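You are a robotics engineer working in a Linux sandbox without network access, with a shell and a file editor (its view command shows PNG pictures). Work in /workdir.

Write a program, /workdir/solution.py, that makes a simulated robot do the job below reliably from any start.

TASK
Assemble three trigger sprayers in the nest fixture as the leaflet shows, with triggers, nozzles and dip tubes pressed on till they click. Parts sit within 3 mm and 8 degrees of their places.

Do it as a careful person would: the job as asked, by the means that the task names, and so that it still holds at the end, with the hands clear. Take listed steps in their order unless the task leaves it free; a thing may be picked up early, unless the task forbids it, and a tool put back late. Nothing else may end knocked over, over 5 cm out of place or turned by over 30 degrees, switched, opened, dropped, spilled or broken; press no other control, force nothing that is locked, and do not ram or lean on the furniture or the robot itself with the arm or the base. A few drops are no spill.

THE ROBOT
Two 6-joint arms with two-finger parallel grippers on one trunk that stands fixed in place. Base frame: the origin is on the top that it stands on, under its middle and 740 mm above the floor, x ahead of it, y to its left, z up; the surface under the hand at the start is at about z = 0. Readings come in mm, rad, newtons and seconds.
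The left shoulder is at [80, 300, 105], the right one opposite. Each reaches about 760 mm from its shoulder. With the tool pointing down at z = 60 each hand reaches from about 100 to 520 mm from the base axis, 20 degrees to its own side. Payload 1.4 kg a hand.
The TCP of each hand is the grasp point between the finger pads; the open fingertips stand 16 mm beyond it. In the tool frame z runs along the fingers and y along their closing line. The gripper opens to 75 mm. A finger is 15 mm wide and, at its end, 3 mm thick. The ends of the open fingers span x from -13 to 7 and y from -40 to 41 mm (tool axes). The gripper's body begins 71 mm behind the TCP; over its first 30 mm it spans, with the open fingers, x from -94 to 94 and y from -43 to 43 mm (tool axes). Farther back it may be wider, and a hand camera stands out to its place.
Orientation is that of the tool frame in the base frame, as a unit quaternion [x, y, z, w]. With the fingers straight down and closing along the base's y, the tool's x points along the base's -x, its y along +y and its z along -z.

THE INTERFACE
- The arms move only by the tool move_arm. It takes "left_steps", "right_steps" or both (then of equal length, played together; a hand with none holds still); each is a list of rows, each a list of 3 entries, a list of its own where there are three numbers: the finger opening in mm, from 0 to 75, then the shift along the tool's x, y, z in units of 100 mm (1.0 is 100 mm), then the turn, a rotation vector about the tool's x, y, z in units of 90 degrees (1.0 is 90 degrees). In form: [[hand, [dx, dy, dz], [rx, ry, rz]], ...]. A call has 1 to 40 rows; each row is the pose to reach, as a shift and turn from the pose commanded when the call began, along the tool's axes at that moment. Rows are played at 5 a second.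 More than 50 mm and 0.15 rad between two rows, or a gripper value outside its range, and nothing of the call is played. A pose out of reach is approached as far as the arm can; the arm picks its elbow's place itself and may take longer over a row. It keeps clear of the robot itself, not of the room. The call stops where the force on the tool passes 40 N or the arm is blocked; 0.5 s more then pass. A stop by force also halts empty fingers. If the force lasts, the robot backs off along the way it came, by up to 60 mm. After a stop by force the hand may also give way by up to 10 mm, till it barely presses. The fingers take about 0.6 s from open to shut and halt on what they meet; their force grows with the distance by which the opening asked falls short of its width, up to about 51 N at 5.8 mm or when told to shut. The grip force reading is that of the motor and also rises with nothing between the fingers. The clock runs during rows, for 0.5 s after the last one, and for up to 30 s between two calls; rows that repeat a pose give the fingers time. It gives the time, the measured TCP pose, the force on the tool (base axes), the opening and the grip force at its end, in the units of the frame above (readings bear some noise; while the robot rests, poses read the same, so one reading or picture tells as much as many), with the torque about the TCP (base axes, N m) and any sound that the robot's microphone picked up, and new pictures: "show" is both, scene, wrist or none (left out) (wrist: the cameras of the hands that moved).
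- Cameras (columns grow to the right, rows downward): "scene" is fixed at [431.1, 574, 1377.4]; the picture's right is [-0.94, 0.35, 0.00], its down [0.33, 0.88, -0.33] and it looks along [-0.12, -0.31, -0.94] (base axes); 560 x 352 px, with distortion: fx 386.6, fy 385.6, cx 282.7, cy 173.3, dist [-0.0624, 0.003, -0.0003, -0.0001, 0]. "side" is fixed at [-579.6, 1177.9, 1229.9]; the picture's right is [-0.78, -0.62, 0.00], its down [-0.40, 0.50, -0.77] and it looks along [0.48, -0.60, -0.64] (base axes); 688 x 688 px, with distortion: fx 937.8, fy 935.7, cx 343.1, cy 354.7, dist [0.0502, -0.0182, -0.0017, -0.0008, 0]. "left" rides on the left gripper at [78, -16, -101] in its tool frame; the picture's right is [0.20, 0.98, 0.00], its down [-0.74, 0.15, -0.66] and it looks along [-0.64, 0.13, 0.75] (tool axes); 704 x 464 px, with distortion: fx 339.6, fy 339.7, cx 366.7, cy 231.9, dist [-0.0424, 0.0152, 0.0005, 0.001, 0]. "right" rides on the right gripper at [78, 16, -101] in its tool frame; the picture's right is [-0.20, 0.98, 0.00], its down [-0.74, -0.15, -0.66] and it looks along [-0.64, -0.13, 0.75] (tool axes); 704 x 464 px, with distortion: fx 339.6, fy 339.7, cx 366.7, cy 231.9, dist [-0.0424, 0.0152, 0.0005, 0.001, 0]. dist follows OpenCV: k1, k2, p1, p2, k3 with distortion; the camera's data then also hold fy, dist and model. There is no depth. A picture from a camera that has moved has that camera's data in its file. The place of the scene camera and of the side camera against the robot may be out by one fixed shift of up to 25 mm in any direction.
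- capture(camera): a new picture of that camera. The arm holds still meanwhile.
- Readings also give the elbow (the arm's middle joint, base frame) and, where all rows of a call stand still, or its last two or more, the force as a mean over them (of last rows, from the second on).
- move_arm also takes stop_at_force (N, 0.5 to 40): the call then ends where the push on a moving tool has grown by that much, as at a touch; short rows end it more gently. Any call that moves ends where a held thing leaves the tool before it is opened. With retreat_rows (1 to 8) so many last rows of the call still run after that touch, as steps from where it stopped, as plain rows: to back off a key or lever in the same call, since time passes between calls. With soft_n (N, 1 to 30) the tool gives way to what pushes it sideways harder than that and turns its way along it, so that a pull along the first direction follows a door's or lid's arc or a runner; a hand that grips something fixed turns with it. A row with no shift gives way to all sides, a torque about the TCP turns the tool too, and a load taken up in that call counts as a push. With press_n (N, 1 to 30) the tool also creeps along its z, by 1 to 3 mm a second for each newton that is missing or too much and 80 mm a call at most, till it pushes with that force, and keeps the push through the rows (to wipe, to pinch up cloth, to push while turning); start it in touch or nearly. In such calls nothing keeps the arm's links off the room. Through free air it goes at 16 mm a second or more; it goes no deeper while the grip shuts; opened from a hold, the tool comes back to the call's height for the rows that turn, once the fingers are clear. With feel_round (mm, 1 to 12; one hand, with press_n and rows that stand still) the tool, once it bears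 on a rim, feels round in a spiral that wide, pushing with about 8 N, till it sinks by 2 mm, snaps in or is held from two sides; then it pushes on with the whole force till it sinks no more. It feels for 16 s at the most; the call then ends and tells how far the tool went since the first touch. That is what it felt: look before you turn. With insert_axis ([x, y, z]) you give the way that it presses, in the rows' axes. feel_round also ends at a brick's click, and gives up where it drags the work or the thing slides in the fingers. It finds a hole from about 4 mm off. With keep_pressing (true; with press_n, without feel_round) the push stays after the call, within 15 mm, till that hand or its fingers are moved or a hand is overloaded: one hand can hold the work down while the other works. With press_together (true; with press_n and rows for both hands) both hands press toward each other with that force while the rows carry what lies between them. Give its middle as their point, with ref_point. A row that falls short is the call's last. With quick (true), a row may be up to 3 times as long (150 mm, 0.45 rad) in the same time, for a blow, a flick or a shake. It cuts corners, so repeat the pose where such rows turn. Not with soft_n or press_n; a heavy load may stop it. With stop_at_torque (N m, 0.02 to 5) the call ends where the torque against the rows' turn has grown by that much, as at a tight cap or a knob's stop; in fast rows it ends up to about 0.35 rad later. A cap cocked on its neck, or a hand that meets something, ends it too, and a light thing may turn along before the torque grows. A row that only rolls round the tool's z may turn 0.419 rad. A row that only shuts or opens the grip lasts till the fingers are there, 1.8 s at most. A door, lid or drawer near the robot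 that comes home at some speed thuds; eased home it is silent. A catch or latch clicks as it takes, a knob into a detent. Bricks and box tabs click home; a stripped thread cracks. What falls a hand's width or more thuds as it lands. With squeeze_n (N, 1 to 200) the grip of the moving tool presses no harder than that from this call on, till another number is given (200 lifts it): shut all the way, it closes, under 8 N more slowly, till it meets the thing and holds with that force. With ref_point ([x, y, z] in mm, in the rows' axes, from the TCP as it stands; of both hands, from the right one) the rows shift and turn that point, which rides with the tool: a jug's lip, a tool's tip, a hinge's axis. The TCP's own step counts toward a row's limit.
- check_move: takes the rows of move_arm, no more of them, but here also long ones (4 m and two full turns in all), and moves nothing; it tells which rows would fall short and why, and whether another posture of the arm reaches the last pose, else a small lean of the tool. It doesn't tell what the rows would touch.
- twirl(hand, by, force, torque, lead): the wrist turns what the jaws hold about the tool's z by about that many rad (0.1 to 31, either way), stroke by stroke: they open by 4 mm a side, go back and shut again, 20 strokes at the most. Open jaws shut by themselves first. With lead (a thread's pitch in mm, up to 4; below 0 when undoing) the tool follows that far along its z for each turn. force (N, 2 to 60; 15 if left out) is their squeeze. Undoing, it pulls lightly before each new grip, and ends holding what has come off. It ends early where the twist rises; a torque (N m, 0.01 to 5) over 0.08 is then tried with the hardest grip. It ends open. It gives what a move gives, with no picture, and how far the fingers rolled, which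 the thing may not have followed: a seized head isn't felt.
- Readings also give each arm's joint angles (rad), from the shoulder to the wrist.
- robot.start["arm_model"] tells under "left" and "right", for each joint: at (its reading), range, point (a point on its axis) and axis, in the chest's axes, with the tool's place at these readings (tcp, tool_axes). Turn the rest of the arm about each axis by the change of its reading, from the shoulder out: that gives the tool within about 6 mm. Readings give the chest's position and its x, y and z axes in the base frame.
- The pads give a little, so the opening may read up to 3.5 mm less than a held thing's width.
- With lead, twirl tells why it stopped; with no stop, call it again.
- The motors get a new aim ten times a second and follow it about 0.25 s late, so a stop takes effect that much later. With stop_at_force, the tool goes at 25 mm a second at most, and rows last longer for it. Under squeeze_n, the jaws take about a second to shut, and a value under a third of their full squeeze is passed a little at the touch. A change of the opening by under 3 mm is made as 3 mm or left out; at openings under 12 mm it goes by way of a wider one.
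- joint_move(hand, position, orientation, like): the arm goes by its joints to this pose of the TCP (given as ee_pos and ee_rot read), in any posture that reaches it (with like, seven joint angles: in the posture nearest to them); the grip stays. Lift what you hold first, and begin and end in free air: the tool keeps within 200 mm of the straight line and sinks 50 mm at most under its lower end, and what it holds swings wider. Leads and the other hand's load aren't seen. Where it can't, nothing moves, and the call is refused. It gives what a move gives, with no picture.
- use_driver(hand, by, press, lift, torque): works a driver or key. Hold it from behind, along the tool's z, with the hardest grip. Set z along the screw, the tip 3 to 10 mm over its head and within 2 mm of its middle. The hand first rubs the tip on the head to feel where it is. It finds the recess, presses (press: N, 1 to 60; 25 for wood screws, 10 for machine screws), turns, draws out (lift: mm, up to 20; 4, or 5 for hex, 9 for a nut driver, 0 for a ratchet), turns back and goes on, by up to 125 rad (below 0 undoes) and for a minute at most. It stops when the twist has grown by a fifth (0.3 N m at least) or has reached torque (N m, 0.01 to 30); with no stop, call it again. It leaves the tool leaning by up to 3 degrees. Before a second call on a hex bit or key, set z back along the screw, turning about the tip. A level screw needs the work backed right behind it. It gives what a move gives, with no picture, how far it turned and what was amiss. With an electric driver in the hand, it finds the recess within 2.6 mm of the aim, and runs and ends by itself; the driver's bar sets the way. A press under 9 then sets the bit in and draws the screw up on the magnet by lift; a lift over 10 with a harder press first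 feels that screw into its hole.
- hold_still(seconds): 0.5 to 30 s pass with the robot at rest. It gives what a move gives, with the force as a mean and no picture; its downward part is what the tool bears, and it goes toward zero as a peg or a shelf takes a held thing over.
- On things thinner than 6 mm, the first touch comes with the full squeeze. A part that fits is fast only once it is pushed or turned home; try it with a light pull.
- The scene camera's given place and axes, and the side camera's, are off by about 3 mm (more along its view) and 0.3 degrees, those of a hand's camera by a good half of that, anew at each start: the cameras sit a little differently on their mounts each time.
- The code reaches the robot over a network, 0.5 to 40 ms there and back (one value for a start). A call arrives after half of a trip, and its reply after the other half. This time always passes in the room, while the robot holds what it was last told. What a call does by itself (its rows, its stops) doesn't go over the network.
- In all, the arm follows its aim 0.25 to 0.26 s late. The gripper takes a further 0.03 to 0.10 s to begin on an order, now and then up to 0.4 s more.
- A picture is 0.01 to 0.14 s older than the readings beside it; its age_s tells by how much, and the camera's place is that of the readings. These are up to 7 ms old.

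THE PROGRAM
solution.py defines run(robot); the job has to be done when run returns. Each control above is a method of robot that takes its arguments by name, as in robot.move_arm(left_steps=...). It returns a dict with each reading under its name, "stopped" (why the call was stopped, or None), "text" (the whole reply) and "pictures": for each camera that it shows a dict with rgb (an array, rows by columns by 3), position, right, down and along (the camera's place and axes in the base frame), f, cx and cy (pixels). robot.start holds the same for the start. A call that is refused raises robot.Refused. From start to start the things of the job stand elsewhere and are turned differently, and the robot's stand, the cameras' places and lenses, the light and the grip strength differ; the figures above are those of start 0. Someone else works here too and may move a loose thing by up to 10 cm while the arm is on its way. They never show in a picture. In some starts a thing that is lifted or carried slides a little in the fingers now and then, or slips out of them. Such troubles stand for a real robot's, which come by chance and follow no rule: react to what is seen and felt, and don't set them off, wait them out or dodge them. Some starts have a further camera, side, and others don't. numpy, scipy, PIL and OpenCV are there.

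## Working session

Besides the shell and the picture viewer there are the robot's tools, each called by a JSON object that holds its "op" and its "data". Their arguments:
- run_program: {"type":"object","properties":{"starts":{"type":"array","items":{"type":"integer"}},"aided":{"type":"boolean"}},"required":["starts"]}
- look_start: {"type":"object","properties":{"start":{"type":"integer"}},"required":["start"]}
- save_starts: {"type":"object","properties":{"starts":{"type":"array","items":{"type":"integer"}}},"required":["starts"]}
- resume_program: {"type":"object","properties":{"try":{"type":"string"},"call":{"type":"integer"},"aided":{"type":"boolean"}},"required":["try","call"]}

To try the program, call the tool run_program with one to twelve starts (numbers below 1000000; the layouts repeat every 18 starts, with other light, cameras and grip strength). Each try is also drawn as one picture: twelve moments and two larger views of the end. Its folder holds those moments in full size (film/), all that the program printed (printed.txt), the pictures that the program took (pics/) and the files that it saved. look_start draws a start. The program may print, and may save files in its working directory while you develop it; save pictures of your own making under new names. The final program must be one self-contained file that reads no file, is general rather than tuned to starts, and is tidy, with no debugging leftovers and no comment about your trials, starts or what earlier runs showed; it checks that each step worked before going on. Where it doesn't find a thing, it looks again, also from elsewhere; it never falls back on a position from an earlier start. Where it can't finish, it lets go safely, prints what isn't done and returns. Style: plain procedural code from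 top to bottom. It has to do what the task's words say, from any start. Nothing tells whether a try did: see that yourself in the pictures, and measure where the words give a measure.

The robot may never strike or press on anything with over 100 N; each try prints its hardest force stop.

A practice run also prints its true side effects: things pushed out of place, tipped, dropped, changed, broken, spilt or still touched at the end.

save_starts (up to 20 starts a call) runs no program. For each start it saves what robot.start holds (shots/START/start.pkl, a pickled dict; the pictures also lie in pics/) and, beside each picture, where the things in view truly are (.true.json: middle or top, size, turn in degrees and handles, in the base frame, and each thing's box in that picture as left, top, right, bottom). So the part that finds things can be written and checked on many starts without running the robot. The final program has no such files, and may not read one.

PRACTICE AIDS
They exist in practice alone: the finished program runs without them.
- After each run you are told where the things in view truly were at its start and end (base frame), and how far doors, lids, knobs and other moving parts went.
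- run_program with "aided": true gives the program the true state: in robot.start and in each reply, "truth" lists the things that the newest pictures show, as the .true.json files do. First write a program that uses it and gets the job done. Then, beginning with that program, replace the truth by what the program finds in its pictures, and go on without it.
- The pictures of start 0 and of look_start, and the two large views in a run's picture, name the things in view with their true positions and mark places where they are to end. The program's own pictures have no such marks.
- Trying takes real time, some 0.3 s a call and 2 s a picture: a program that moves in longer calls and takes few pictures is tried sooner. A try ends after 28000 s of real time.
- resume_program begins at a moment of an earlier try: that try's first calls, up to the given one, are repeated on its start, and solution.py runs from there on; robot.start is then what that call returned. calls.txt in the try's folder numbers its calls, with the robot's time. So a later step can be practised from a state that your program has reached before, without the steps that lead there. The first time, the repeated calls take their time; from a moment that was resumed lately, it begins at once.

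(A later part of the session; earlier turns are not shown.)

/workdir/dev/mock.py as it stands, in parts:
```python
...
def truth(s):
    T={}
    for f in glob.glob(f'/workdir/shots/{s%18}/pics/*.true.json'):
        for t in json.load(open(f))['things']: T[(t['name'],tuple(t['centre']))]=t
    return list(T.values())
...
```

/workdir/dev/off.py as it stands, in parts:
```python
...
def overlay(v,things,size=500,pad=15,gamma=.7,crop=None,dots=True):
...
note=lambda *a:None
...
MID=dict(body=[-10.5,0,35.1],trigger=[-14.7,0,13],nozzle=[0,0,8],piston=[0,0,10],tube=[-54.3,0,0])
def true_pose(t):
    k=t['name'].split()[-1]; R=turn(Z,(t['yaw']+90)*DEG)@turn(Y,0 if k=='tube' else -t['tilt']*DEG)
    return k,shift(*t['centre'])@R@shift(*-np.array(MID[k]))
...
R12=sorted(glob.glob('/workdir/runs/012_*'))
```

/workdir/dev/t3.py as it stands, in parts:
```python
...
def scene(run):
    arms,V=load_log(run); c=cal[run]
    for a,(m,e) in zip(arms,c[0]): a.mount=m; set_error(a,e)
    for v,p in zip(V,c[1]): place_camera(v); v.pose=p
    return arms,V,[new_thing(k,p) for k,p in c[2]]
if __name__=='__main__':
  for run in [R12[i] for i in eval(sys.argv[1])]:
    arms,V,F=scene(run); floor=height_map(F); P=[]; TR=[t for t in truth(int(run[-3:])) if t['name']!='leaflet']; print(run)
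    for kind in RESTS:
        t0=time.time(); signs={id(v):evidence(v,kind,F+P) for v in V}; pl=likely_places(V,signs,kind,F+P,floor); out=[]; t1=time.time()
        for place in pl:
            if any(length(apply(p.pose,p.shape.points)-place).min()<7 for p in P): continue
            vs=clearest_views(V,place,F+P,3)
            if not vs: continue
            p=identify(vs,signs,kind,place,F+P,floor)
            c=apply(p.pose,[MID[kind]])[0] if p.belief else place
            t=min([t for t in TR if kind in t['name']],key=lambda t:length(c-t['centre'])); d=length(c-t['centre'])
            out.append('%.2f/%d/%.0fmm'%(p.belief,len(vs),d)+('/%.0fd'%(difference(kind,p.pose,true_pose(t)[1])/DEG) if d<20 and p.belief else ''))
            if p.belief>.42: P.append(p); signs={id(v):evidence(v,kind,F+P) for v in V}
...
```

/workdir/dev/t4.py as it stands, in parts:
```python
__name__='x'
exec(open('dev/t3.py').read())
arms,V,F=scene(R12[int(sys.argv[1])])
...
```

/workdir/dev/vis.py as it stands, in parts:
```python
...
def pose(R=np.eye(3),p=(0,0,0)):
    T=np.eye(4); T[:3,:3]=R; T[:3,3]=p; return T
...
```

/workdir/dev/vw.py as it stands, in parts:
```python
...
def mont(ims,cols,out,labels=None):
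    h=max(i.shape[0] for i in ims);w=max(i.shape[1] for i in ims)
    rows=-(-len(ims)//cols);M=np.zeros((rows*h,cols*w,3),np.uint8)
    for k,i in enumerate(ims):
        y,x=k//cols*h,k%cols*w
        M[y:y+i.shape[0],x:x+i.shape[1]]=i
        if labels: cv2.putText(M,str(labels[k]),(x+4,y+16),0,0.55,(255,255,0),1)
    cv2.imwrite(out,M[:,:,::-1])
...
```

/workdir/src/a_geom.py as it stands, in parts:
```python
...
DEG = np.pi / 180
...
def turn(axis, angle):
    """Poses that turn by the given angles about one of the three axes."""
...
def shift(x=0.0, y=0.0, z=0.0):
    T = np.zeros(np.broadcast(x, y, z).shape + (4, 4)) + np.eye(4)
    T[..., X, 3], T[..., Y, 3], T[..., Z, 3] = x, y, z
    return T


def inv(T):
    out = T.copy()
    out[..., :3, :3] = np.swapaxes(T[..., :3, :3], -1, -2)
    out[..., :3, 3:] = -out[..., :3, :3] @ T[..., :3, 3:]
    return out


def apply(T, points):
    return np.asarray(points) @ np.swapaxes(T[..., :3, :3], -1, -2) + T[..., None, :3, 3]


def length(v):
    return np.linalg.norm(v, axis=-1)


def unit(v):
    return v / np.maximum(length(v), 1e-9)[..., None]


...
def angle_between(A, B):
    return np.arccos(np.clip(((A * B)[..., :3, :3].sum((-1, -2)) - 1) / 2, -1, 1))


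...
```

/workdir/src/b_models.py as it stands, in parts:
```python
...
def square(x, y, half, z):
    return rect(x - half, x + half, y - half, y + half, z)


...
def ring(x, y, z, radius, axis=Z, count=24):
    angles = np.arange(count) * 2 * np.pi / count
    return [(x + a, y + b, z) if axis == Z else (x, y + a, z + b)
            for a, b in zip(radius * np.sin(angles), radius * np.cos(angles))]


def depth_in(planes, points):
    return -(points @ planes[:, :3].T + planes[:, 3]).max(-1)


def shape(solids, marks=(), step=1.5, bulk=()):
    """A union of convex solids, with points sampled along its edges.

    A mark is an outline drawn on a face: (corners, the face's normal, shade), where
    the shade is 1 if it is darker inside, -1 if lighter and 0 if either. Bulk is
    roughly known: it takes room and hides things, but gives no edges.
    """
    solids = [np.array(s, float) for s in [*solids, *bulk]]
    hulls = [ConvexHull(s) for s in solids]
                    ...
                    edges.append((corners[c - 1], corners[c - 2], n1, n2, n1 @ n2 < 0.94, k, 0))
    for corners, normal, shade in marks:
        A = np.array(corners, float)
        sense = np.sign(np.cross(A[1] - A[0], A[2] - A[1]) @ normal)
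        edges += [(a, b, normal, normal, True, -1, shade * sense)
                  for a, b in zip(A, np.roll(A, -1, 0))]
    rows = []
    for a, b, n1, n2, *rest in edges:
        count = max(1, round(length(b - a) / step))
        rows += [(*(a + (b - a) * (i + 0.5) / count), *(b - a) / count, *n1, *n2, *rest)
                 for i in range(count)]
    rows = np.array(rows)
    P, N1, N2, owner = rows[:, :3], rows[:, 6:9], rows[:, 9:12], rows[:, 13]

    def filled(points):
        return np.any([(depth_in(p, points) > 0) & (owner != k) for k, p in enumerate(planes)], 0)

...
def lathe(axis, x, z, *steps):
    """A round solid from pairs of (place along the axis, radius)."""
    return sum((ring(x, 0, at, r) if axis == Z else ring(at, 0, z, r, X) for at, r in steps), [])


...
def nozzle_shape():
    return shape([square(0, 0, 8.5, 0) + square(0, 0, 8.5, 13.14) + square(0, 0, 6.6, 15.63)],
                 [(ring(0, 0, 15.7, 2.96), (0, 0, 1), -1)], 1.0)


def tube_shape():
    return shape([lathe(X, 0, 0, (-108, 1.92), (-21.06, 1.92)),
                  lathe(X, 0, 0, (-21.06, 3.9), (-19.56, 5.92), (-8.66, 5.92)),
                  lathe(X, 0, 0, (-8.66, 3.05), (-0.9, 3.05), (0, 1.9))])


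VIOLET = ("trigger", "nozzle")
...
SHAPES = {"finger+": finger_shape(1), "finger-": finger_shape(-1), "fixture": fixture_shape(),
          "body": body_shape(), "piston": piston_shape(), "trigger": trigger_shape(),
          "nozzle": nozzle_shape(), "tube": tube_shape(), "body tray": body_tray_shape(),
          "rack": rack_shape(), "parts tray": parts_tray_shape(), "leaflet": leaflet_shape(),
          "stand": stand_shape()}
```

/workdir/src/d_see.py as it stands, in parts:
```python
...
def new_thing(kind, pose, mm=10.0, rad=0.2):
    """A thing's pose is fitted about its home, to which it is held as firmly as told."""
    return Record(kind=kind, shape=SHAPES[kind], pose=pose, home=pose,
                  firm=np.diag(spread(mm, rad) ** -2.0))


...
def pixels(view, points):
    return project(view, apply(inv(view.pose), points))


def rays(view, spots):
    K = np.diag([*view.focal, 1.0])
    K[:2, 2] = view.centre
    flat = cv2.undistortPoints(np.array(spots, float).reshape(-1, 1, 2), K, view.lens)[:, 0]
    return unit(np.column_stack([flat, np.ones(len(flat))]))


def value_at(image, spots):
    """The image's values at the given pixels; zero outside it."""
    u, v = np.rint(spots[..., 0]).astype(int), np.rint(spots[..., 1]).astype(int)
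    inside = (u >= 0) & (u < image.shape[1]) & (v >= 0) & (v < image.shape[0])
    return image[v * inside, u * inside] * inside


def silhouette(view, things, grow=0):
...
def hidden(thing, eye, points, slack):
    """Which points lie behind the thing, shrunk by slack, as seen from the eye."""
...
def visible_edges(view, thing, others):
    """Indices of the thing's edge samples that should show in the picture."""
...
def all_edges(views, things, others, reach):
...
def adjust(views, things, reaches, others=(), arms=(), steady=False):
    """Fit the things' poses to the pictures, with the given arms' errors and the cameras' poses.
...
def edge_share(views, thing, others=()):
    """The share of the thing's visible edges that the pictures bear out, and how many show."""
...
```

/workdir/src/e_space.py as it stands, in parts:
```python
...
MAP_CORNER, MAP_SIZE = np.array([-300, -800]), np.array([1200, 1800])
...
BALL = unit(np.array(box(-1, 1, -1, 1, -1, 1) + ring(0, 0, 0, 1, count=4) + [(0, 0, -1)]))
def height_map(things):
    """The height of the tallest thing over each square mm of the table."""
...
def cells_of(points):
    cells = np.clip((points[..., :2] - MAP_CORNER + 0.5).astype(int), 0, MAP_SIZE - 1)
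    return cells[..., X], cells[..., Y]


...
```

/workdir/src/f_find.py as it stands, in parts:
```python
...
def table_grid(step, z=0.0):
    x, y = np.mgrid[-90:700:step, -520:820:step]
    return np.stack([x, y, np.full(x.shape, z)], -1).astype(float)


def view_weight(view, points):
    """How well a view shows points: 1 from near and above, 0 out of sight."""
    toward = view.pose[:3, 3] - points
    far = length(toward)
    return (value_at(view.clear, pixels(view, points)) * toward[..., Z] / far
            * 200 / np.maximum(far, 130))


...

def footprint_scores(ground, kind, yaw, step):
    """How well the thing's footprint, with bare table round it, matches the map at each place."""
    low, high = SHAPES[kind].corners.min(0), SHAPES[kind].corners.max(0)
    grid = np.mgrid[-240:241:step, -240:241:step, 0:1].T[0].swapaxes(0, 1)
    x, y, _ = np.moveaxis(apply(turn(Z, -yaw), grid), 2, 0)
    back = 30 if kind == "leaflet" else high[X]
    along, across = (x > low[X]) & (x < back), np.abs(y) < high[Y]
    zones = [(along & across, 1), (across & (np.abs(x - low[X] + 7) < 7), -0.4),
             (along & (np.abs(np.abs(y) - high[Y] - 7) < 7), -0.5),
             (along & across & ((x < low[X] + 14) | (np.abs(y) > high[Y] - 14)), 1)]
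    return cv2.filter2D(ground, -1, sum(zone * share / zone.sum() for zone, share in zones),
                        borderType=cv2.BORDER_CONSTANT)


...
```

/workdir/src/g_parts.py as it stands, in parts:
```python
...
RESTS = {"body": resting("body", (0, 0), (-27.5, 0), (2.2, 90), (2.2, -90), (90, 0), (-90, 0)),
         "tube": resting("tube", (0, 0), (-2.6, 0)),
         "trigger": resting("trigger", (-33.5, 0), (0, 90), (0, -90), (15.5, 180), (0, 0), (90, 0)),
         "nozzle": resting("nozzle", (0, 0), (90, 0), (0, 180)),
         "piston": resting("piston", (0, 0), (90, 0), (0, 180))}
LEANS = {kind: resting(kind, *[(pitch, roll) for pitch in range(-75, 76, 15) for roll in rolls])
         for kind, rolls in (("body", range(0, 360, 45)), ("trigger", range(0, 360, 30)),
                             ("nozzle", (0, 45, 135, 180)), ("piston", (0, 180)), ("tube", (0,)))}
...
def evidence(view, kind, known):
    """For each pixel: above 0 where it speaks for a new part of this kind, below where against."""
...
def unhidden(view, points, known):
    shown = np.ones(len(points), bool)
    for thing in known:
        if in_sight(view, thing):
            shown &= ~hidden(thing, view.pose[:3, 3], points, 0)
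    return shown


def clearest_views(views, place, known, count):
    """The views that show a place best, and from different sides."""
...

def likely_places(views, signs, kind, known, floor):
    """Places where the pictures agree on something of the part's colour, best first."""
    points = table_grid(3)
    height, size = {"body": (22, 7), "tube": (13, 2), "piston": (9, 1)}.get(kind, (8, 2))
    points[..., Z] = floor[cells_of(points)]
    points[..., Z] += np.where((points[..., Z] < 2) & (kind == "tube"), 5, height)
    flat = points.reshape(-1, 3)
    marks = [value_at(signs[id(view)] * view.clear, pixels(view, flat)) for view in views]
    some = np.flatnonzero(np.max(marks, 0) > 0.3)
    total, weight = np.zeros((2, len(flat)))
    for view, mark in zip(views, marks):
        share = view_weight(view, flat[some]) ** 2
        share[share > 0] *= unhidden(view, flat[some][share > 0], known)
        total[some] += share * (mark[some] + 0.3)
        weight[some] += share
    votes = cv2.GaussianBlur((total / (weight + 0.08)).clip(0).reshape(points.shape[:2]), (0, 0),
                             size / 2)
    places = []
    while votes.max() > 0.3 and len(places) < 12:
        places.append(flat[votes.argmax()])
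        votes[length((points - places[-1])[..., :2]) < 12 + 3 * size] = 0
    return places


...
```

```bash
cd /workdir && python3 - <<'E'
s=open('src/b_models.py').read()
s=s.replace("def shape(solids, marks=(), step=1.5, bulk=()):","def shape(solids, marks=(), step=1.5, bulk=(), most=200):")
s=s.replace("count = max(1, round(length(b - a) / step))","count = min(max(1, round(length(b - a) / step)), most)")
s=s.replace("lathe(X, 0, 0, (-8.66, 3.05), (-0.9, 3.05), (0, 1.9))])","lathe(X, 0, 0, (-8.66, 3.05), (-0.9, 3.05), (0, 1.9))], most=14)")
s=s.replace("""[(ring(0, 0, 15.7, 2.96), (0, 0, 1), -1)], 1.0)""","""[(ring(0, 0, 15.7, 2.96), (0, 0, 1), -1), (square(0, 0, 4.8, 0), (0, 0, -1), 0)], 1.0)""")
open('src/b_models.py','w').write(s)

s=open('src/f_find.py').read()
s=s.replace('''def footprint_scores(''','''def table_top(views):
    """A map of the table's extent: the hull of the places where its blue shows."""
    grid = table_grid(5)
    bare = np.any([value_at(view.clear & (view.colours["solid"] < 40), pixels(view, grid))
                   & (view_weight(view, grid) > 0.1) for view in views], 0).astype(np.uint8)
    bare = cv2.morphologyEx(bare, cv2.MORPH_OPEN, np.ones((5, 5), np.uint8))
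    rows, columns = cells_of(grid[bare > 0])
    outline = cv2.convexHull(np.column_stack([columns, rows]).astype(np.int32))
    return cv2.erode(cv2.fillConvexPoly(np.zeros(MAP_SIZE, np.uint8), outline, 1), None,
                     iterations=8) > 0


def footprint_scores(''')
open('src/f_find.py','w').write(s)

s=open('src/g_parts.py').read()
a=s.index("def likely_places"); 
s=s[:a]+'''def likely_places(job, views, signs, kind):
    """Places where the pictures agree on something of the part's colour, best first."""
    points = table_grid(3)
    height, size = {"body": (22, 7), "tube": (13, 2), "piston": (9, 1)}.get(kind, (8, 2))
    points[..., Z] = job.floor[cells_of(points)]
    possible = (job.table[cells_of(points)] & (points[..., Z] < 56)).ravel()
    points[..., Z] += np.where((points[..., Z] < 2) & (kind == "tube"), 5, height)
    flat = points.reshape(-1, 3)
    marks = [value_at(signs[id(view)] * view.clear, pixels(view, flat)) for view in views]
    some = np.flatnonzero((np.max(marks, 0) > 0.3) & possible)
    total, weight = np.zeros((2, len(flat)))
    for view, mark in zip(views, marks):
        share = view_weight(view, flat[some]) ** 2
        share[share > 0] *= unhidden(view, flat[some][share > 0], job.furniture + job.parts)
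        total[some] += share * (mark[some] + 0.3)
        weight[some] += share
    votes = cv2.GaussianBlur((total / (weight + 0.08)).clip(0).reshape(points.shape[:2]), (0, 0),
                             size / 2)
    places = []
    while votes.max() > 0.3 and len(places) < 12:
        places.append(flat[votes.argmax()])
        votes[length((points - places[-1])[..., :2]) < 12 + 3 * size] = 0
    return places


def edge_layers(view, signs, low, high):
    """Part of a picture as edge strengths in eight directions, and its colour's evidence."""
    size = tuple((high - low).tolist())

    def cut(image):
        return cv2.warpAffine(image, np.array([[1.0, 0, -low[0]], [0, 1, -low[1]]]), size)

    gx, gy = cut(view.gx).astype(np.float32), cut(view.gy).astype(np.float32)
    rises = [length(gx * np.cos(a) + gy * np.sin(a)) for a in np.arange(8) * np.pi / 8]
    layers = []
    for k in range(8):
        power = np.maximum(rises[k] - 1.5 * rises[k - 4] - view.grain, 0)
        layers.append(power / (power + 8 * view.grain))
    return np.array([cv2.GaussianBlur(cv2.dilate(layer, None), (0, 0), 1)
                     for layer in [*layers, cut(signs)]]), cut


def guesses(job, views, signs, kind, place, rests):
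    """For each turn and rest, the pose near a place that best matches the pictures; best first."""
    form = SHAPES[kind]
    yaws = turn(Z, np.arange(0, 360, 4 if kind == "tube" else 10) * DEG)
    poses = (yaws[:, None] @ rests).reshape(-1, 4, 4)
    poses = shift(*place[:2], job.floor[cells_of(place)]) @ poses
    x, y, step = {"body": (22, 22, 2.2), "tube": (54, 3.6, 1.8),
                  "trigger": (18, 18, 1.8)}.get(kind, (9.6, 9.6, 1.2))
    moves = apply(yaws.repeat(len(rests), 0),
                  np.mgrid[-x:x + 1:step, -y:y + 1:step, 0:1].reshape(3, -1).T)
    level = cv2.erode(job.floor, None, iterations=5)[cells_of(place + moves)].astype(float)
    moves[..., Z] = level - job.floor[cells_of(place)] + 8 * (level == 6) * (kind == "tube")
    order = np.random.default_rng(0).permutation(len(form.points))
    scores = np.zeros(moves.shape[:2])
    for view in views:
        toward = unit((inv(poses) @ view.pose)[:, :3, 3] - form.middle)
        a, b = toward @ form.n1[order].T, toward @ form.n2[order].T
        shows = (a * b < 0) | (form.sharp[order] & (np.minimum(a, b) > 0.12))
        index = order[np.argsort(~shows, 1, kind="stable")[:, :70]]
        spots = pixels(view, apply(poses, form.points[index]))
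        ahead = pixels(view, apply(poses, (form.points + form.along)[index])) - spots
        layer = np.rint(np.arctan2(ahead[..., 0], -ahead[..., 1]) * 8 / np.pi).astype(int) % 8
        middles = apply(poses, [form.middle])
        slides = np.rint(pixels(view, middles + moves) - pixels(view, middles)).astype(int)
        spots = np.rint(spots).astype(int)
        low = spots.min((0, 1)) + slides.min((0, 1))
        high = spots.max((0, 1)) + slides.max((0, 1)) + 1
        layers, cut = edge_layers(view, signs[id(view)], low, high)
        around = place + 0.5 * form.radius * BALL * [1, 1, 0]
        front = [t for t in job.furniture + job.parts if t.kind in (*RESTS, "body tray", "fixture")
                 and hidden(t, view.pose[:3, 3], around, 0).any()]
        clear = cut((view.clear & ~silhouette(view, front)).astype(np.uint8))
        layers = np.where(clear, layers[:8] + 0.25 * layers[8], 0.25).astype(np.float32)
        stride = [1, high[0] - low[0]]
        cells = (layer * clear.size + (spots - low) @ stride).astype(np.int32)
        weight = 0.2 + view_weight(view, place + 10 * BALL).mean()
        for k in range(len(poses)):
            scores[k] += weight * layers.take(cells[k, :, None] + slides[k] @ stride).mean(0)
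    best = moves[np.arange(len(poses)), scores.argmax(1)]
    return (shift(*best.T) @ poses)[np.argsort(-scores.max(1))]


def difference(kind, A, B):
    """The angle between two poses of a part, as far as its symmetry lets it show."""
    if kind == "nozzle":
        return np.min([angle_between(A, B @ turn(Z, k * np.pi / 2)) for k in range(4)], 0)
    if kind in ("piston", "tube"):
        axis = Z if kind == "piston" else X
        return np.arccos(np.clip((A[..., :3, axis] * B[..., :3, axis]).sum(-1), -1, 1))
    return angle_between(A, B)


def belief(views, part, known, signs=None):
    """How well the pictures bear a part out.

    That is the share of its edges that show, less the shares of wrong colour within it,
    of its own colour round it, and of edges within it that it doesn't have.
    """
    others = [thing for thing in known if thing is not part]
    share, count = edge_share(views, part, others)
    wrong, whole = np.zeros(3), np.full(3, 1e-6)
    for view in views:
        inside = silhouette(view, [part]).astype(np.uint8)
        wider = cv2.dilate(inside, None, iterations=2) > 0
        rim = (cv2.dilate(inside, None, iterations=5) > wider) & view.clear
        rows, columns = np.nonzero(wider & view.clear)
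        if len(rows):
            far = length((inv(view.pose) @ part.pose @ shift(*part.shape.middle))[:3, 3])
            points = apply(view.pose, rays(view, np.column_stack([columns, rows])) * far)
            shown = unhidden(view, points, others)
            spots = rows[shown], columns[shown]
            core = cv2.erode(inside, None)[spots] > 0
            lacking = view.colours["violet" if part.kind in VIOLET else "solid"][spots] < 100
            lacking |= (view.colours["violet"][spots] > 128) & (part.kind not in VIOLET)
            lacking &= (view.colours["light"][spots] < 128) | (part.kind != "nozzle")
            drawn = np.zeros_like(inside)
            edges = pixels(view, apply(part.pose, part.shape.points[visible_edges(view, part, [])]))
            drawn[tuple(np.rint(edges).astype(int).T[::-1])] = 1
            stray = core & (cv2.dilate(drawn, None, iterations=2)[spots] == 0)
            energy = length(view.gx[spots]) ** 2 + length(view.gy[spots]) ** 2
            own = signs[id(view)] if signs else evidence(view, part.kind, others)
            wrong += lacking[core].sum(), (own[rim] > 0.3).sum(), energy[stray].sum()
            whole += core.sum(), rim.sum(), energy.sum()
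    return share * count / (count + 4) - (wrong / whole) @ [1, 1, part.kind != "tube"]


def fit_part(views, kind, pose, known, level):
    """Refine a guess, either freely or keeping its height and tilt."""
    part = new_thing(kind, pose, 4, 0.15)
    if level:
        part.firm = np.diag(np.array([6, 6, 0.3, 0.003, 0.003, 0.2]) ** -2.0)
    adjust(views, [part], (6 if kind in VIOLET else 3.5, 3.5, 2.5, 2), known, steady=True)
    part.level = level
    return part


def possible(job, part):
    """Whether the part lies on something, and not in it."""
    points = apply(part.pose, part.shape.points)
    above = points[:, Z] - job.floor[cells_of(points)]
    depths = np.max([np.full(len(points), -9.0)] + [
        depth_in(planes, apply(inv(other.pose), points)) for other in job.parts if other is not part
        for planes in other.shape.planes], 0)
    return (min(above.min(), -depths.max()) < 2.5 and np.percentile(above, 6) > -2.5
            and np.mean(depths > -0.5) < 0.2)


def identify(job, views, signs, kind, place):
    """The part of this kind that best explains the pictures at a place, with its belief."""
    known = job.furniture + job.parts
    best = Record(belief=0.0)
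    for rests in (RESTS[kind], LEANS[kind]):
        poses = guesses(job, views, signs, kind, place, rests)
        for _ in range(4):
            for level in (True, False) if rests is RESTS[kind] and kind != "tube" else (False,):
                part = fit_part(views, kind, poses[0], known, level)
                part.belief = belief(views, part, known, signs) + 0.05 * level
                if part.belief > best.belief and possible(job, part):
                    best = part
            if best.belief > 0.78:
                return best
            alike = length(poses[:, Z, :3] - poses[0, Z, :3]) < 0.1
            poses = poses[(difference(kind, poses, poses[0]) > 25 * DEG)
                          & ~(alike & (kind == "nozzle") & (abs(poses[0, Z, Z]) > 0.9))]
        if not 0.12 < best.belief < 0.6:
            break
    return best


def missing(job, kind):
    return 3 - sum(part.kind == kind for part in job.parts)


def find_parts(job, views, kind):
    """Add the parts of a kind that show in the pictures and aren't known yet."""
    tried, doubtful = [], []
    while missing(job, kind):
        known = job.furniture + job.parts
        signs = {id(view): evidence(view, kind, known) for view in views}
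        for place in likely_places(job, views, signs, kind):
            near = clearest_views(views, place, known, 3)
            if near and all(length(place - other) > 8 for other in tried):
                tried.append(place)
                doubtful.append(identify(job, near, signs, kind, place))
                doubtful[-1].belief -= 0.08 * (len(near) == 1)
                note("candidate", kind, place, len(near), doubtful[-1].belief)
                if doubtful[-1].belief > 0.55:
                    break
        doubtful = sorted((part for part in doubtful if part.belief > 0.36 and possible(job, part)),
                          key=lambda part: part.belief)
        if not doubtful:
            return
        job.parts.append(doubtful.pop())
'''
open('src/g_parts.py','w').write(s)
s=open('dev/t3.py').read()
a=s.index("if __name__")
s=s[:a]+'''if __name__=='__main__':
  for run in [R12[i] for i in eval(sys.argv[1])]:
    arms,V,F=scene(run); job=Record(furniture=F,parts=[],floor=height_map(F),table=table_top(V)); TR=[t for t in truth(int(run[-3:])) if t['name']!='leaflet']; print(run)
    for kind in RESTS:
        t0=time.time(); out=[]; note=lambda *a:out.append('%.2f/%d'%(a[4],a[3]))
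        find_parts(job,V,kind); out.append('|')
        for p in job.parts:
          if p.kind==kind:
            c=apply(p.pose,[MID[kind]])[0]
            t=min([t for t in TR if kind in t['name']],key=lambda t:length(c-t['centre'])); d=length(c-t['centre'])
            out.append('%.0fmm'%d+('/%.0fd'%(difference(kind,p.pose,true_pose(t)[1])/DEG)))
        print(' ',kind,*out,'t %.1f'%(time.time()-t0))
'''
open('dev/t3.py','w').write(s)
E
export OMP_NUM_THREADS=1; python3 dev/t3.py "0,1,2,3,4" > /tmp/o1 & python3 dev/t3.py "5,6,7,8,9" > /tmp/o2; wait; cat /tmp/o1 /tmp/o2
```

```text
/workdir/runs/012_start126
  body 0.60/3 0.53/3 0.65/2 0.54/2 0.17/2 -0.08/1 -0.08/1 -0.08/1 0.00/3 0.00/2 0.00/3 0.00/3 0.00/3 0.00/3 | 1mm/1d 2mm/0d 1mm/1d t 21.8
  tube 0.22/3 0.56/3 0.54/3 0.00/3 0.00/3 0.00/3 0.65/3 0.64/3 | 3mm/0d 2mm/0d 3mm/0d t 8.7
  trigger 0.64/3 0.76/3 0.00/3 0.00/3 0.00/3 0.67/3 | 2mm/0d 1mm/1d 1mm/1d t 6.0
  nozzle 0.63/3 0.70/3 0.74/3 | 1mm/0d 2mm/0d 1mm/0d t 2.9
  piston 0.75/3 0.72/3 0.63/3 | 1mm/0d 2mm/0d 1mm/0d t 3.5
/workdir/runs/012_start127
  body 0.08/3 0.57/3 0.00/3 0.00/2 -0.08/1 0.00/3 0.00/3 -0.08/1 0.00/3 0.00/3 0.00/3 0.00/2 0.00/3 | 1mm/1d t 15.8
  tube 0.00/3 0.57/3 0.00/3 0.44/3 0.00/3 0.00/3 0.22/3 0.00/2 0.00/3 0.00/3 0.00/3 0.00/2 0.00/3 0.00/2 | 2mm/2d 1mm/0d t 9.9
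  trigger 0.71/3 0.73/3 0.75/3 | 2mm/1d 1mm/1d 2mm/0d t 3.1
  nozzle 0.65/3 0.74/3 0.06/3 0.02/3 0.15/2 | 1mm/0d 1mm/0d t 3.9
  piston 0.87/3 0.00/3 0.00/3 0.00/3 0.00/3 0.00/3 0.00/3 0.80/3 0.87/3 | 1mm/0d 1mm/0d 1mm/0d t 4.4
/workdir/runs/012_start129
  body 0.76/3 0.72/2 0.51/3 0.55/3 | 0mm/1d 0mm/0d 0mm/1d t 9.6
  tube 0.00/3 0.53/3 0.03/3 0.17/3 0.00/3 0.00/3 0.61/3 0.60/3 0.72/3 | 1mm/0d 1mm/0d 1mm/0d t 7.2
  trigger 0.53/3 0.65/3 0.62/3 0.77/3 | 3mm/1d 1mm/0d 1mm/1d t 6.2
  nozzle 0.79/3 0.71/3 0.61/3 | 1mm/1d 1mm/1d 1mm/1d t 1.8
  piston 0.96/3 0.84/3 0.79/3 | 1mm/0d 0mm/0d 0mm/3d t 2.0
/workdir/runs/012_start131
  body 0.60/3 0.56/3 0.48/2 0.47/2 0.00/3 0.00/3 0.00/3 | 1mm/1d 1mm/1d 1mm/1d t 13.1
  tube 0.17/3 0.40/3 0.00/3 0.00/3 0.00/3 0.00/3 0.00/3 0.24/3 0.63/3 0.67/3 0.47/3 0.54/3 0.45/3 | 2mm/0d 2mm/0d 1mm/1d t 10.0
  trigger 0.45/3 0.82/3 0.40/3 0.00/3 0.00/3 0.62/3 0.00/3 0.68/3 | 1mm/1d 3mm/3d 2mm/1d t 13.3
  nozzle 0.40/3 0.38/3 0.71/3 | 0mm/0d 2mm/179d 1mm/0d t 4.0
  piston 0.92/3 0.82/3 0.78/3 | 1mm/0d 0mm/0d 1mm/0d t 2.7
/workdir/runs/012_start132
  body 0.80/3 0.72/3 0.64/3 | 1mm/0d 1mm/1d 2mm/1d t 4.6
  tube 0.59/3 0.34/3 0.39/3 0.10/3 0.00/3 0.00/3 0.47/3 0.54/3 0.73/3 0.72/3 | 2mm/0d 2mm/0d 1mm/0d t 10.2
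  trigger 0.76/3 0.00/3 0.00/3 0.76/3 0.19/3 0.73/3 | 1mm/1d 1mm/0d 1mm/1d t 7.8
  nozzle 0.77/3 0.74/3 0.71/3 | 1mm/0d 1mm/0d 1mm/0d t 2.5
  piston 1.00/3 0.94/3 0.92/3 | 1mm/0d 0mm/0d 1mm/0d t 2.7
/workdir/runs/012_start137
  body 0.76/3 0.74/3 0.77/3 | 0mm/0d 1mm/0d 1mm/0d t 6.9
  tube 0.71/3 0.35/3 0.45/3 0.00/3 0.00/3 0.00/3 0.68/3 0.66/3 | 2mm/0d 2mm/0d 3mm/0d t 8.0
  trigger 0.14/3 0.73/3 0.84/3 0.84/3 | 1mm/1d 1mm/1d 1mm/0d t 5.7
  nozzle 0.63/3 0.69/3 0.73/3 | 1mm/1d 1mm/0d 1mm/0d t 2.8
  piston 0.97/3 0.87/3 0.74/3 | 1mm/0d 0mm/0d 0mm/0d t 3.1
/workdir/runs/012_start138
  body 0.75/3 0.43/3 0.75/3 0.00/3 -0.08/1 0.00/3 -0.08/1 0.00/2 -0.08/1 0.00/3 -0.08/1 0.00/3 0.00/3 0.00/3 | 0mm/0d 1mm/0d 1mm/0d t 17.8
  tube 0.68/3 0.72/3 0.44/3 0.00/3 0.00/3 0.00/3 0.74/3 | 1mm/1d 2mm/0d 2mm/0d t 6.3
  trigger 0.77/3 0.75/3 0.73/3 | 1mm/0d 1mm/1d 1mm/1d t 3.4
  nozzle 0.60/3 0.66/3 0.63/3 | 0mm/1d 0mm/0d 1mm/0d t 2.9
  piston 0.87/3 0.82/3 0.89/3 | 0mm/0d 1mm/0d 1mm/0d t 2.5
/workdir/runs/012_start139
  body 0.83/3 0.78/3 0.72/2 | 1mm/0d 0mm/0d 1mm/1d t 3.3
  tube 0.74/3 0.19/3 0.32/3 0.00/3 0.00/3 0.00/3 0.44/3 0.69/3 0.71/3 | 2mm/0d 3mm/0d 2mm/0d t 8.0
  trigger 0.56/3 0.85/3 0.69/3 | 1mm/0d 1mm/0d 1mm/1d t 4.9
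  nozzle 0.67/3 0.85/3 0.82/3 | 0mm/0d 1mm/0d 1mm/0d t 1.6
  piston 0.95/3 0.82/3 0.82/3 | 0mm/0d 0mm/0d 0mm/0d t 2.3
/workdir/runs/012_start140
  body 0.76/3 0.75/3 0.64/3 | 1mm/0d 1mm/0d 2mm/0d t 4.5
  tube 0.51/3 0.72/3 0.32/3 0.00/2 0.00/3 0.00/3 0.73/3 0.74/3 | 1mm/0d 2mm/0d 1mm/0d t 8.5
  trigger 0.78/3 0.76/3 0.49/3 0.78/3 | 1mm/1d 1mm/0d 1mm/0d t 6.8
  nozzle 0.76/3 0.71/3 0.64/2 | 0mm/0d 0mm/0d 2mm/180d t 2.1
  piston 0.84/3 0.60/3 0.80/3 | 1mm/0d 3mm/1d 2mm/2d t 2.7
/workdir/runs/012_start143
  body 0.69/3 0.74/3 0.76/3 | 2mm/1d 1mm/0d 1mm/0d t 4.9
  tube 0.73/3 0.23/3 0.30/3 0.07/3 0.00/3 0.81/3 0.74/3 | 1mm/0d 27mm/180d 2mm/0d t 5.5
  trigger 0.85/3 0.00/3 0.82/3 0.00/3 0.68/3 | 1mm/1d 1mm/1d 1mm/1d t 2.8
  nozzle 0.01/3 0.76/3 0.75/3 0.03/3 0.12/3 0.30/3 | 0mm/0d 0mm/0d t 4.5
  piston 0.00/3 0.88/3 0.90/3 0.00/3 -0.08/1 -0.08/1 0.00/3 0.30/1 0.51/1 0.32/1 0.04/1 0.52/1 -0.08/1 0.19/2 | 1mm/0d 0mm/0d 5mm/172d t 5.1
```

```bash
cd /workdir && rm -f view/*.png && export OMP_NUM_THREADS=1 && cat > dev/t4.py <<'E'
__name__='x'
exec(open('dev/t3.py').read())
ims=[];lab=[]
for i,kinds in eval(sys.argv[1]):
    run=R12[i]; arms,V,F=scene(run); job=Record(furniture=F,parts=[],floor=height_map(F),table=table_top(V))
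    for kind in RESTS:
      if kind in kinds or (kind=='trigger' and 'nozzle' in kinds): find_parts(job,V,kind)
    for t in truth(int(run[-3:])):
        if t['name']=='leaflet': continue
        k,T=true_pose(t)
        if k not in kinds or any(p.kind==k and length(apply(p.pose,[MID[k]])[0]-t['centre'])<5 and difference(k,p.pose,T)<.3 for p in job.parts): continue
        p=new_thing(k,T); vs=clearest_views(V,np.array(t['centre']),F,3); print(run,k,t['centre'],len(vs))
        for v in vs: ims.append(overlay(v,[p]+job.parts+F,330,crop=[p],pad=25,gamma=1)); lab.append('%s %s %.2f'%(run[-3:],k,belief([v],p,F)))
mont(ims,5,'view/a.png',lab)
E
time python3 dev/t4.py "(1,'body tube nozzle'),(3,'nozzle'),(8,'nozzle'),(9,'tube nozzle')"
```

```text
/workdir/runs/012_start127 body [273.0, 480.0, 35.0] 3
/workdir/runs/012_start127 body [155.0, 186.0, 35.0] 0
/workdir/runs/012_start127 tube [235.0, 384.0, 20.0] 2
/workdir/runs/012_start127 nozzle [127.0, -260.0, 8.0] 1
/workdir/runs/012_start131 nozzle [246.0, 74.0, 16.0] 3
/workdir/runs/012_start140 nozzle [110.0, -145.0, 8.0] 2
/workdir/runs/012_start143 nozzle [408.0, -26.0, 16.0] 3
/workdir/runs/012_start143 tube [285.0, 434.0, 20.0] 3
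/workdir/runs/012_start143 tube [285.0, 386.0, 20.0] 3
real	1m18.702s
user	1m16.501s
sys	0m2.211s
```

View /workdir/view/a.png

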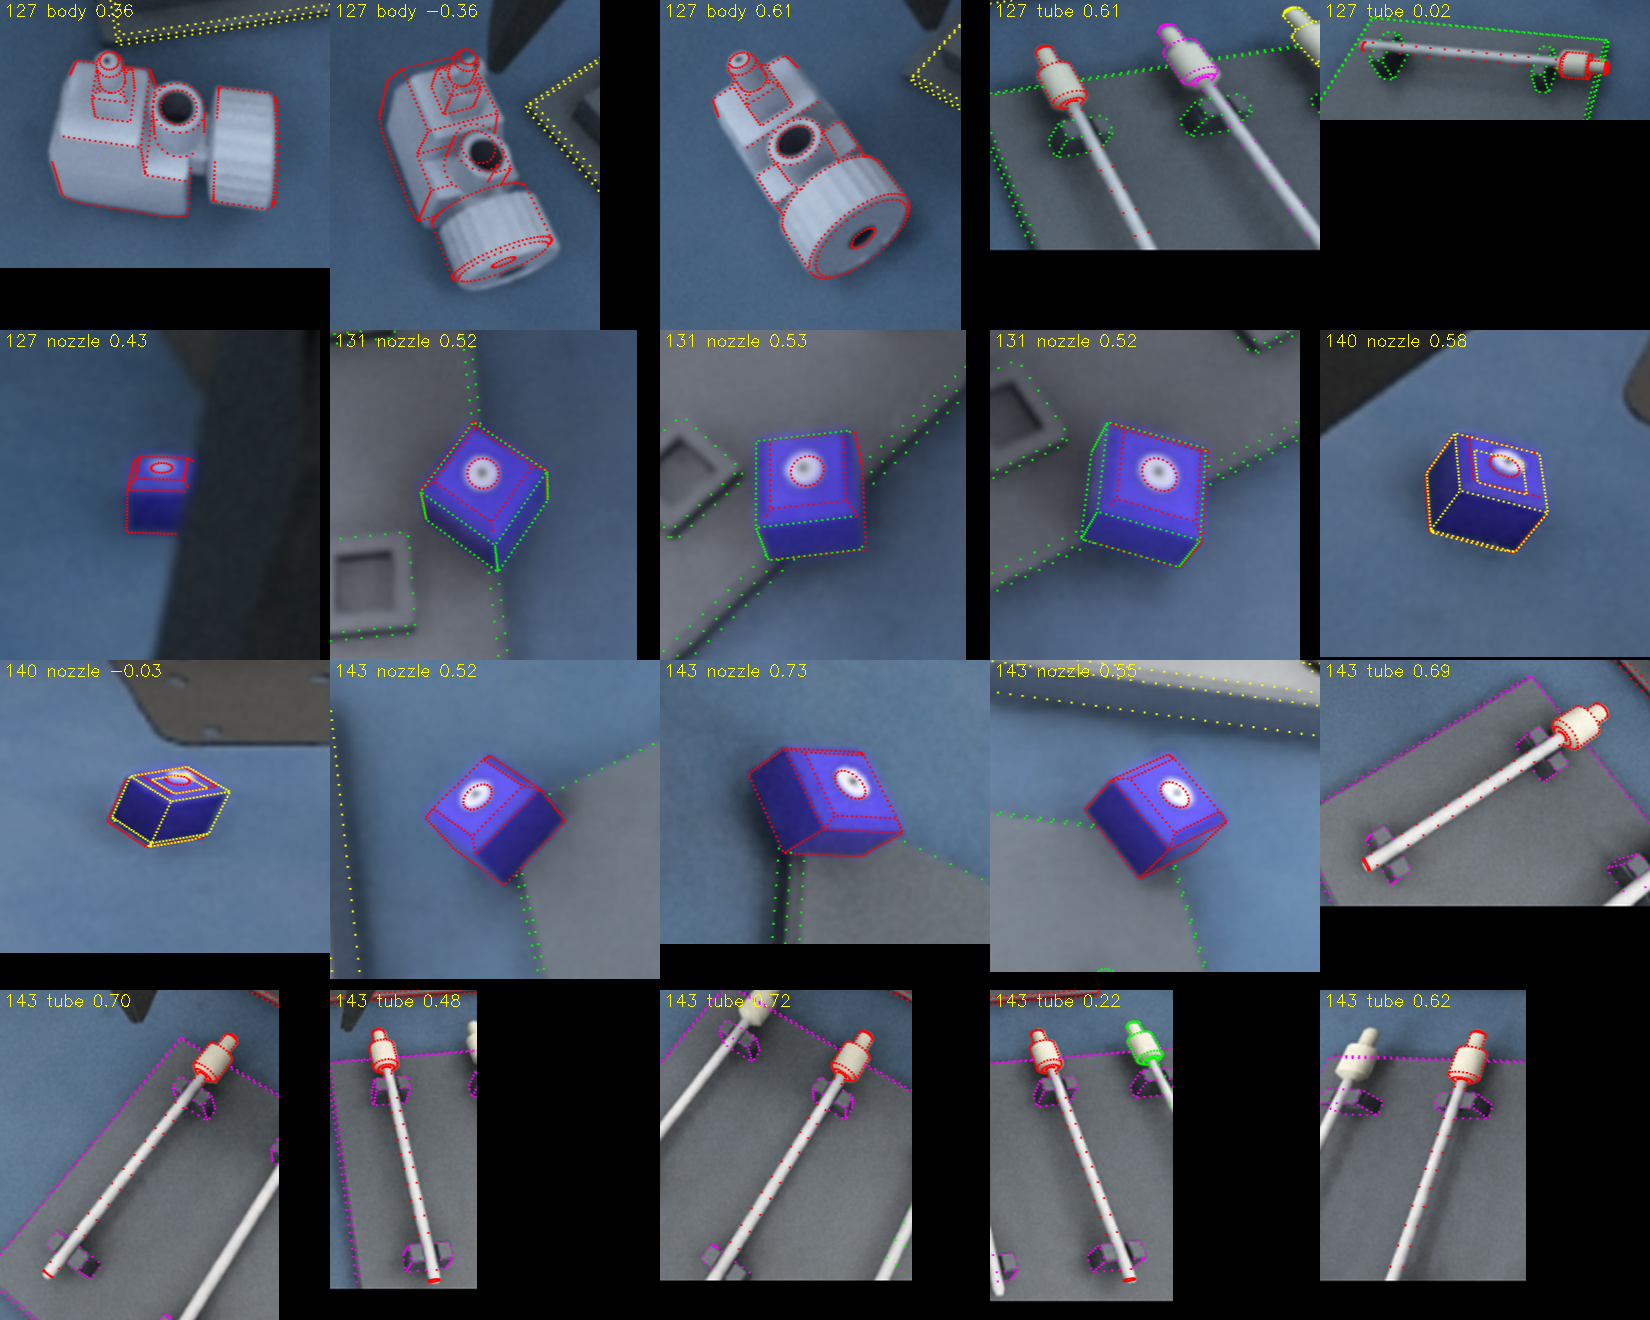

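```bash
cd /workdir && python3 - <<'E'
s=open('src/g_parts.py').read()
s=s.replace('''    level = cv2.erode(job.floor, None, iterations=5)[cells_of(place + moves)].astype(float)
''','''    lower = cv2.erode(job.floor, None, iterations=5)
    level, upper = (heights[cells_of(place + moves)].astype(float)
                    for heights in (lower, cv2.dilate(lower, None, iterations=7)))
    if np.any(upper > level + 1):
        moves, level = np.hstack([moves, moves]), np.hstack([level, upper])
''')
a=s.index("def belief("); b=s.index("def possible(")
s=s[:a]+'''def belief(views, part, known, signs=None):
    """How well the pictures bear a part out.

    That is the share of its edges that show, less the shares of wrong colour within it,
    of its own colour round it, and of edges within it that it doesn't have.
    """
    others = [thing for thing in known if thing is not part]
    tally, whole, seen = np.zeros(4), np.full(4, 1e-6), False
    for found in all_edges(views, [part], others, 1.5):
        view, nearest = found.view, np.abs(found.offsets).min(1)
        seen |= value_at(view.clear, pixels(view, apply(part.pose, part.shape.points)))
        inside = silhouette(view, [part]).astype(np.uint8)
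        wider = cv2.dilate(inside, None, iterations=2)
        rim = (cv2.dilate(inside, None, iterations=5) > wider) & view.clear
        rows, columns = np.nonzero(wider)
        far = length((inv(view.pose) @ part.pose @ shift(*part.shape.middle))[:3, 3])
        points = apply(view.pose, rays(view, np.column_stack([columns, rows])) * far)
        shown = unhidden(view, points, others) & view.clear[rows, columns]
        spots = rows[shown], columns[shown]
        core = cv2.erode(inside, None)[spots] > 0
        lacking = view.colours["violet" if part.kind in VIOLET else "solid"][spots] < 100
        lacking |= (view.colours["violet"][spots] > 128) & (part.kind not in VIOLET)
        lacking &= (view.colours["light"][spots] < 128) | (part.kind != "nozzle")
        drawn = np.zeros_like(inside)
        drawn[tuple(np.rint(found.spots[nearest < 2]).astype(int).T[::-1])] = 1
        stray = core & (cv2.dilate(drawn, None, iterations=2)[spots] == 0) & (part.kind != "tube")
        energy = length(view.gx[spots]) ** 2 + length(view.gy[spots]) ** 2
        own = signs[id(view.rgb)] if signs else evidence(view, part.kind, others)
        tally += (found.span @ (nearest < 0.9), lacking[core].sum(), (own[rim] > 0.3).sum(),
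                  energy[stray].sum())
        whole += found.span.sum(), core.sum(), rim.sum(), energy.sum()
    return tally / (whole + [4, 0, 0, 0]) @ [min(1, np.mean(seen) / 0.6), -1, -1, -1]


def fit_part(views, kind, pose, known, level, signs=None):
    """Refine a guess, either freely or keeping its height and tilt, and judge the result."""
    part = new_thing(kind, pose, 4, 0.15)
    if level:
        part.firm = np.diag(np.array([6, 6, 0.3, 0.003, 0.003, 0.2]) ** -2.0)
    loose = [Record(**{**vars(view), "home": view.pose, "firm": view.firm / 6}) for view in views]
    adjust(loose, [part], (6 if kind in VIOLET else 3.5, 3.5, 2.5, 2), known)
    part.level, part.belief = level, belief(loose, part, known, signs) + 0.05 * level
    return part


'''+s[b:]
s=s.replace("signs[id(view)]","signs[id(view.rgb)]").replace("{id(view): evidence","{id(view.rgb): evidence")
s=s.replace('''                part = fit_part(views, kind, poses[0], known, level)
                part.belief = belief(views, part, known, signs) + 0.05 * level
''','''                part = fit_part(views, kind, poses[0], known, level, signs)
''')
s=s.replace('''def find_parts(''','''def find_racked_tubes(job, views):
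    for rack in [thing for thing in job.furniture if thing.kind == "rack"]:
        for y in (-48, 0, 48):
            known, hub = job.furniture + job.parts, apply(rack.pose, [(50, y, 20)])[0]
            near = clearest_views(views, hub, known, 3)
            tube = max((fit_part(near, "tube", rack.pose @ shift(x, y, 20), known, False)
                        for x in (64, 67, 70)), key=lambda part: part.belief)
            note("racked", 0, 0, (inv(rack.pose) @ tube.pose)[X, 3], tube.belief)
            if tube.belief > 0.4 and missing(job, "tube") and possible(job, tube):
                job.parts.append(tube)


def find_parts(''')
s=s.replace('''    tried, doubtful = [], []
''','''    tried, doubtful = [], []
    if kind == "tube" and missing(job, kind):
        find_racked_tubes(job, views)
''')
open('src/g_parts.py','w').write(s)
s=open('src/b_models.py').read()
s=s.replace("(square(0, 0, 4.8, 0), (0, 0, -1), 0)","(square(0, 0, 4.8, 0), (0, 0, -1), 1)")
open('src/b_models.py','w').write(s)
E
export OMP_NUM_THREADS=1; python3 dev/t3.py "0,1,2,3,4" > /tmp/o1 2>&1 & python3 dev/t3.py "5,6,7,8,9" > /tmp/o2 2>&1; wait; cat /tmp/o1 /tmp/o2 | sed 's/ -\?0.0[08]\/[123]/./g'
```

```text
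/workdir/runs/012_start126
  body 0.66/3 0.57/3 0.71/2 | 2mm/1d 1mm/2d 2mm/0d t 6.3
  tube 0.74/63 0.71/63 0.63/63 | 3mm/1d 2mm/1d 4mm/1d t 1.3
  trigger 0.86/3 0.81/3... 0.77/3 | 4mm/0d 1mm/1d 1mm/1d t 4.5
  nozzle 0.75/3 0.77/3 0.81/3 | 3mm/0d 3mm/0d 2mm/0d t 2.8
  piston 0.77/3 0.82/3 0.64/3 | 1mm/0d 2mm/0d 1mm/0d t 2.9
/workdir/runs/012_start127
  body 0.73/3 0.59/3........... | 0mm/0d 2mm/1d t 13.9
  tube 0.64/63 0.65/63 0.61/63 | 2mm/0d 2mm/0d 2mm/1d t 1.3
  trigger 0.74/3 0.83/3 0.82/3 | 3mm/1d 1mm/1d 3mm/0d t 2.2
  nozzle 0.67/3 0.73/3.. 0.36/2 | 2mm/0d 1mm/0d 127mm/180d t 4.0
  piston 0.87/3 0.83/3 0.88/3 | 1mm/0d 1mm/0d 1mm/0d t 2.3
/workdir/runs/012_start129
  body 0.77/3 0.73/2 0.58/3 | 1mm/1d 0mm/0d 1mm/1d t 7.3
  tube 0.79/63 0.72/63 0.76/63 | 2mm/1d 2mm/0d 1mm/1d t 1.1
  trigger 0.63/3 0.80/3 0.80/3 | 3mm/0d 3mm/1d 1mm/1d t 2.3
  nozzle 0.79/3 0.79/3 0.65/3 | 1mm/1d 2mm/1d 1mm/1d t 1.9
  piston 0.96/3 0.88/3 0.77/3 | 0mm/0d 2mm/1d 0mm/3d t 2.9
/workdir/runs/012_start131
  body 0.59/3 0.54/3 0.48/2 0.47/2. 0.55/2... | 1mm/1d 2mm/1d 2mm/0d t 20.8
  tube 0.60/63 0.67/63 0.65/63 | 1mm/1d 2mm/0d 2mm/0d t 1.3
  trigger 0.50/3 0.84/3 0.49/3.. 0.50/3. 0.77/3. | 1mm/1d 4mm/1d 2mm/12d t 19.8
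  nozzle 0.70/3 0.78/3 0.72/3 | 2mm/0d 2mm/0d 1mm/0d t 2.0
  piston 0.93/3 0.82/3 0.79/3 | 1mm/0d 0mm/0d 1mm/0d t 2.2
/workdir/runs/012_start132
  body 0.80/3 0.77/3 0.74/3 | 1mm/0d 1mm/1d 3mm/0d t 4.5
  tube 0.75/63 0.75/63 0.73/63 | 2mm/0d 2mm/0d 2mm/0d t 1.3
  trigger 0.87/3.. 0.81/3 0.20/3 0.79/3 | 2mm/1d 3mm/0d 1mm/1d t 6.2
  nozzle 0.84/3 0.77/3 0.72/3 | 2mm/0d 1mm/0d 2mm/1d t 2.3
  piston 1.00/3 0.95/3 0.92/3 | 1mm/0d 0mm/0d 1mm/0d t 2.3
/workdir/runs/012_start137
  body 0.77/3 0.73/3 0.79/3 | 1mm/0d 1mm/0d 1mm/0d t 4.8
  tube 0.71/63 0.72/63 0.68/63 | 3mm/1d 1mm/0d 2mm/1d t 1.4
  trigger 0.84/3 0.88/3. 0.86/3 | 2mm/1d 1mm/0d 1mm/0d t 2.5
  nozzle 0.78/3 0.71/3 0.73/3 | 3mm/1d 1mm/0d 2mm/0d t 2.1
  piston 0.98/3 0.90/3 0.72/3 | 1mm/0d 0mm/0d 0mm/0d t 3.0
/workdir/runs/012_start138
  body 0.74/3 0.45/3 0.75/3........... | 0mm/0d 1mm/0d 1mm/0d t 17.2
  tube 0.74/63 0.75/63 0.74/63 | 2mm/0d 2mm/0d 2mm/0d t 1.4
  trigger 0.78/3 0.79/3 0.77/3 | 2mm/0d 1mm/1d 1mm/1d t 2.3
  nozzle 0.76/3 0.69/3 0.73/3 | 2mm/1d 1mm/1d 2mm/0d t 2.8
  piston 0.86/3 0.83/3 0.93/3 | 0mm/0d 1mm/0d 1mm/0d t 2.3
/workdir/runs/012_start139
  body 0.82/3 0.78/3 0.75/2 | 1mm/0d 0mm/0d 1mm/1d t 3.1
  tube 0.76/63 0.71/63 0.72/63 | 2mm/1d 2mm/0d 3mm/0d t 1.3
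  trigger 0.80/3 0.87/3 0.83/3 | 2mm/0d 1mm/0d 2mm/1d t 1.6
  nozzle 0.74/3 0.86/3 0.83/3 | 2mm/0d 1mm/0d 1mm/0d t 1.6
  piston 0.79/3 0.82/3 0.85/3 | 1mm/180d 1mm/0d 0mm/0d t 2.2
/workdir/runs/012_start140
  body 0.77/3 0.77/3 0.61/3 | 1mm/0d 1mm/0d 2mm/0d t 5.0
  tube 0.77/63 0.75/63 0.72/63 | 2mm/1d 2mm/1d 3mm/1d t 1.5
  trigger 0.80/3 0.82/3 0.77/3 | 1mm/1d 2mm/0d 3mm/0d t 2.4
  nozzle 0.79/3 0.73/3 0.73/2 | 1mm/0d 1mm/0d 2mm/0d t 1.9
  piston 0.82/3 0.89/3 0.86/3 | 0mm/0d 0mm/0d 0mm/0d t 2.5
/workdir/runs/012_start143
  body 0.68/3 0.76/3 0.77/3 | 2mm/1d 1mm/0d 1mm/0d t 5.4
  tube 0.76/63 0.71/63 0.74/63 | 3mm/1d 1mm/0d 2mm/0d t 1.4
  trigger 0.86/3. 0.82/3. 0.65/3 | 1mm/1d 1mm/1d 1mm/1d t 3.6
  nozzle 0.72/3 0.78/3 0.76/3 | 2mm/0d 1mm/0d 1mm/0d t 2.9
  piston 0.89/3 0.89/3... 0.23/1 0.54/1 0.23/1 0.04/1 0.54/1. 0.35/2 0.45/3. | 1mm/0d 0mm/0d 4mm/180d t 6.0
```

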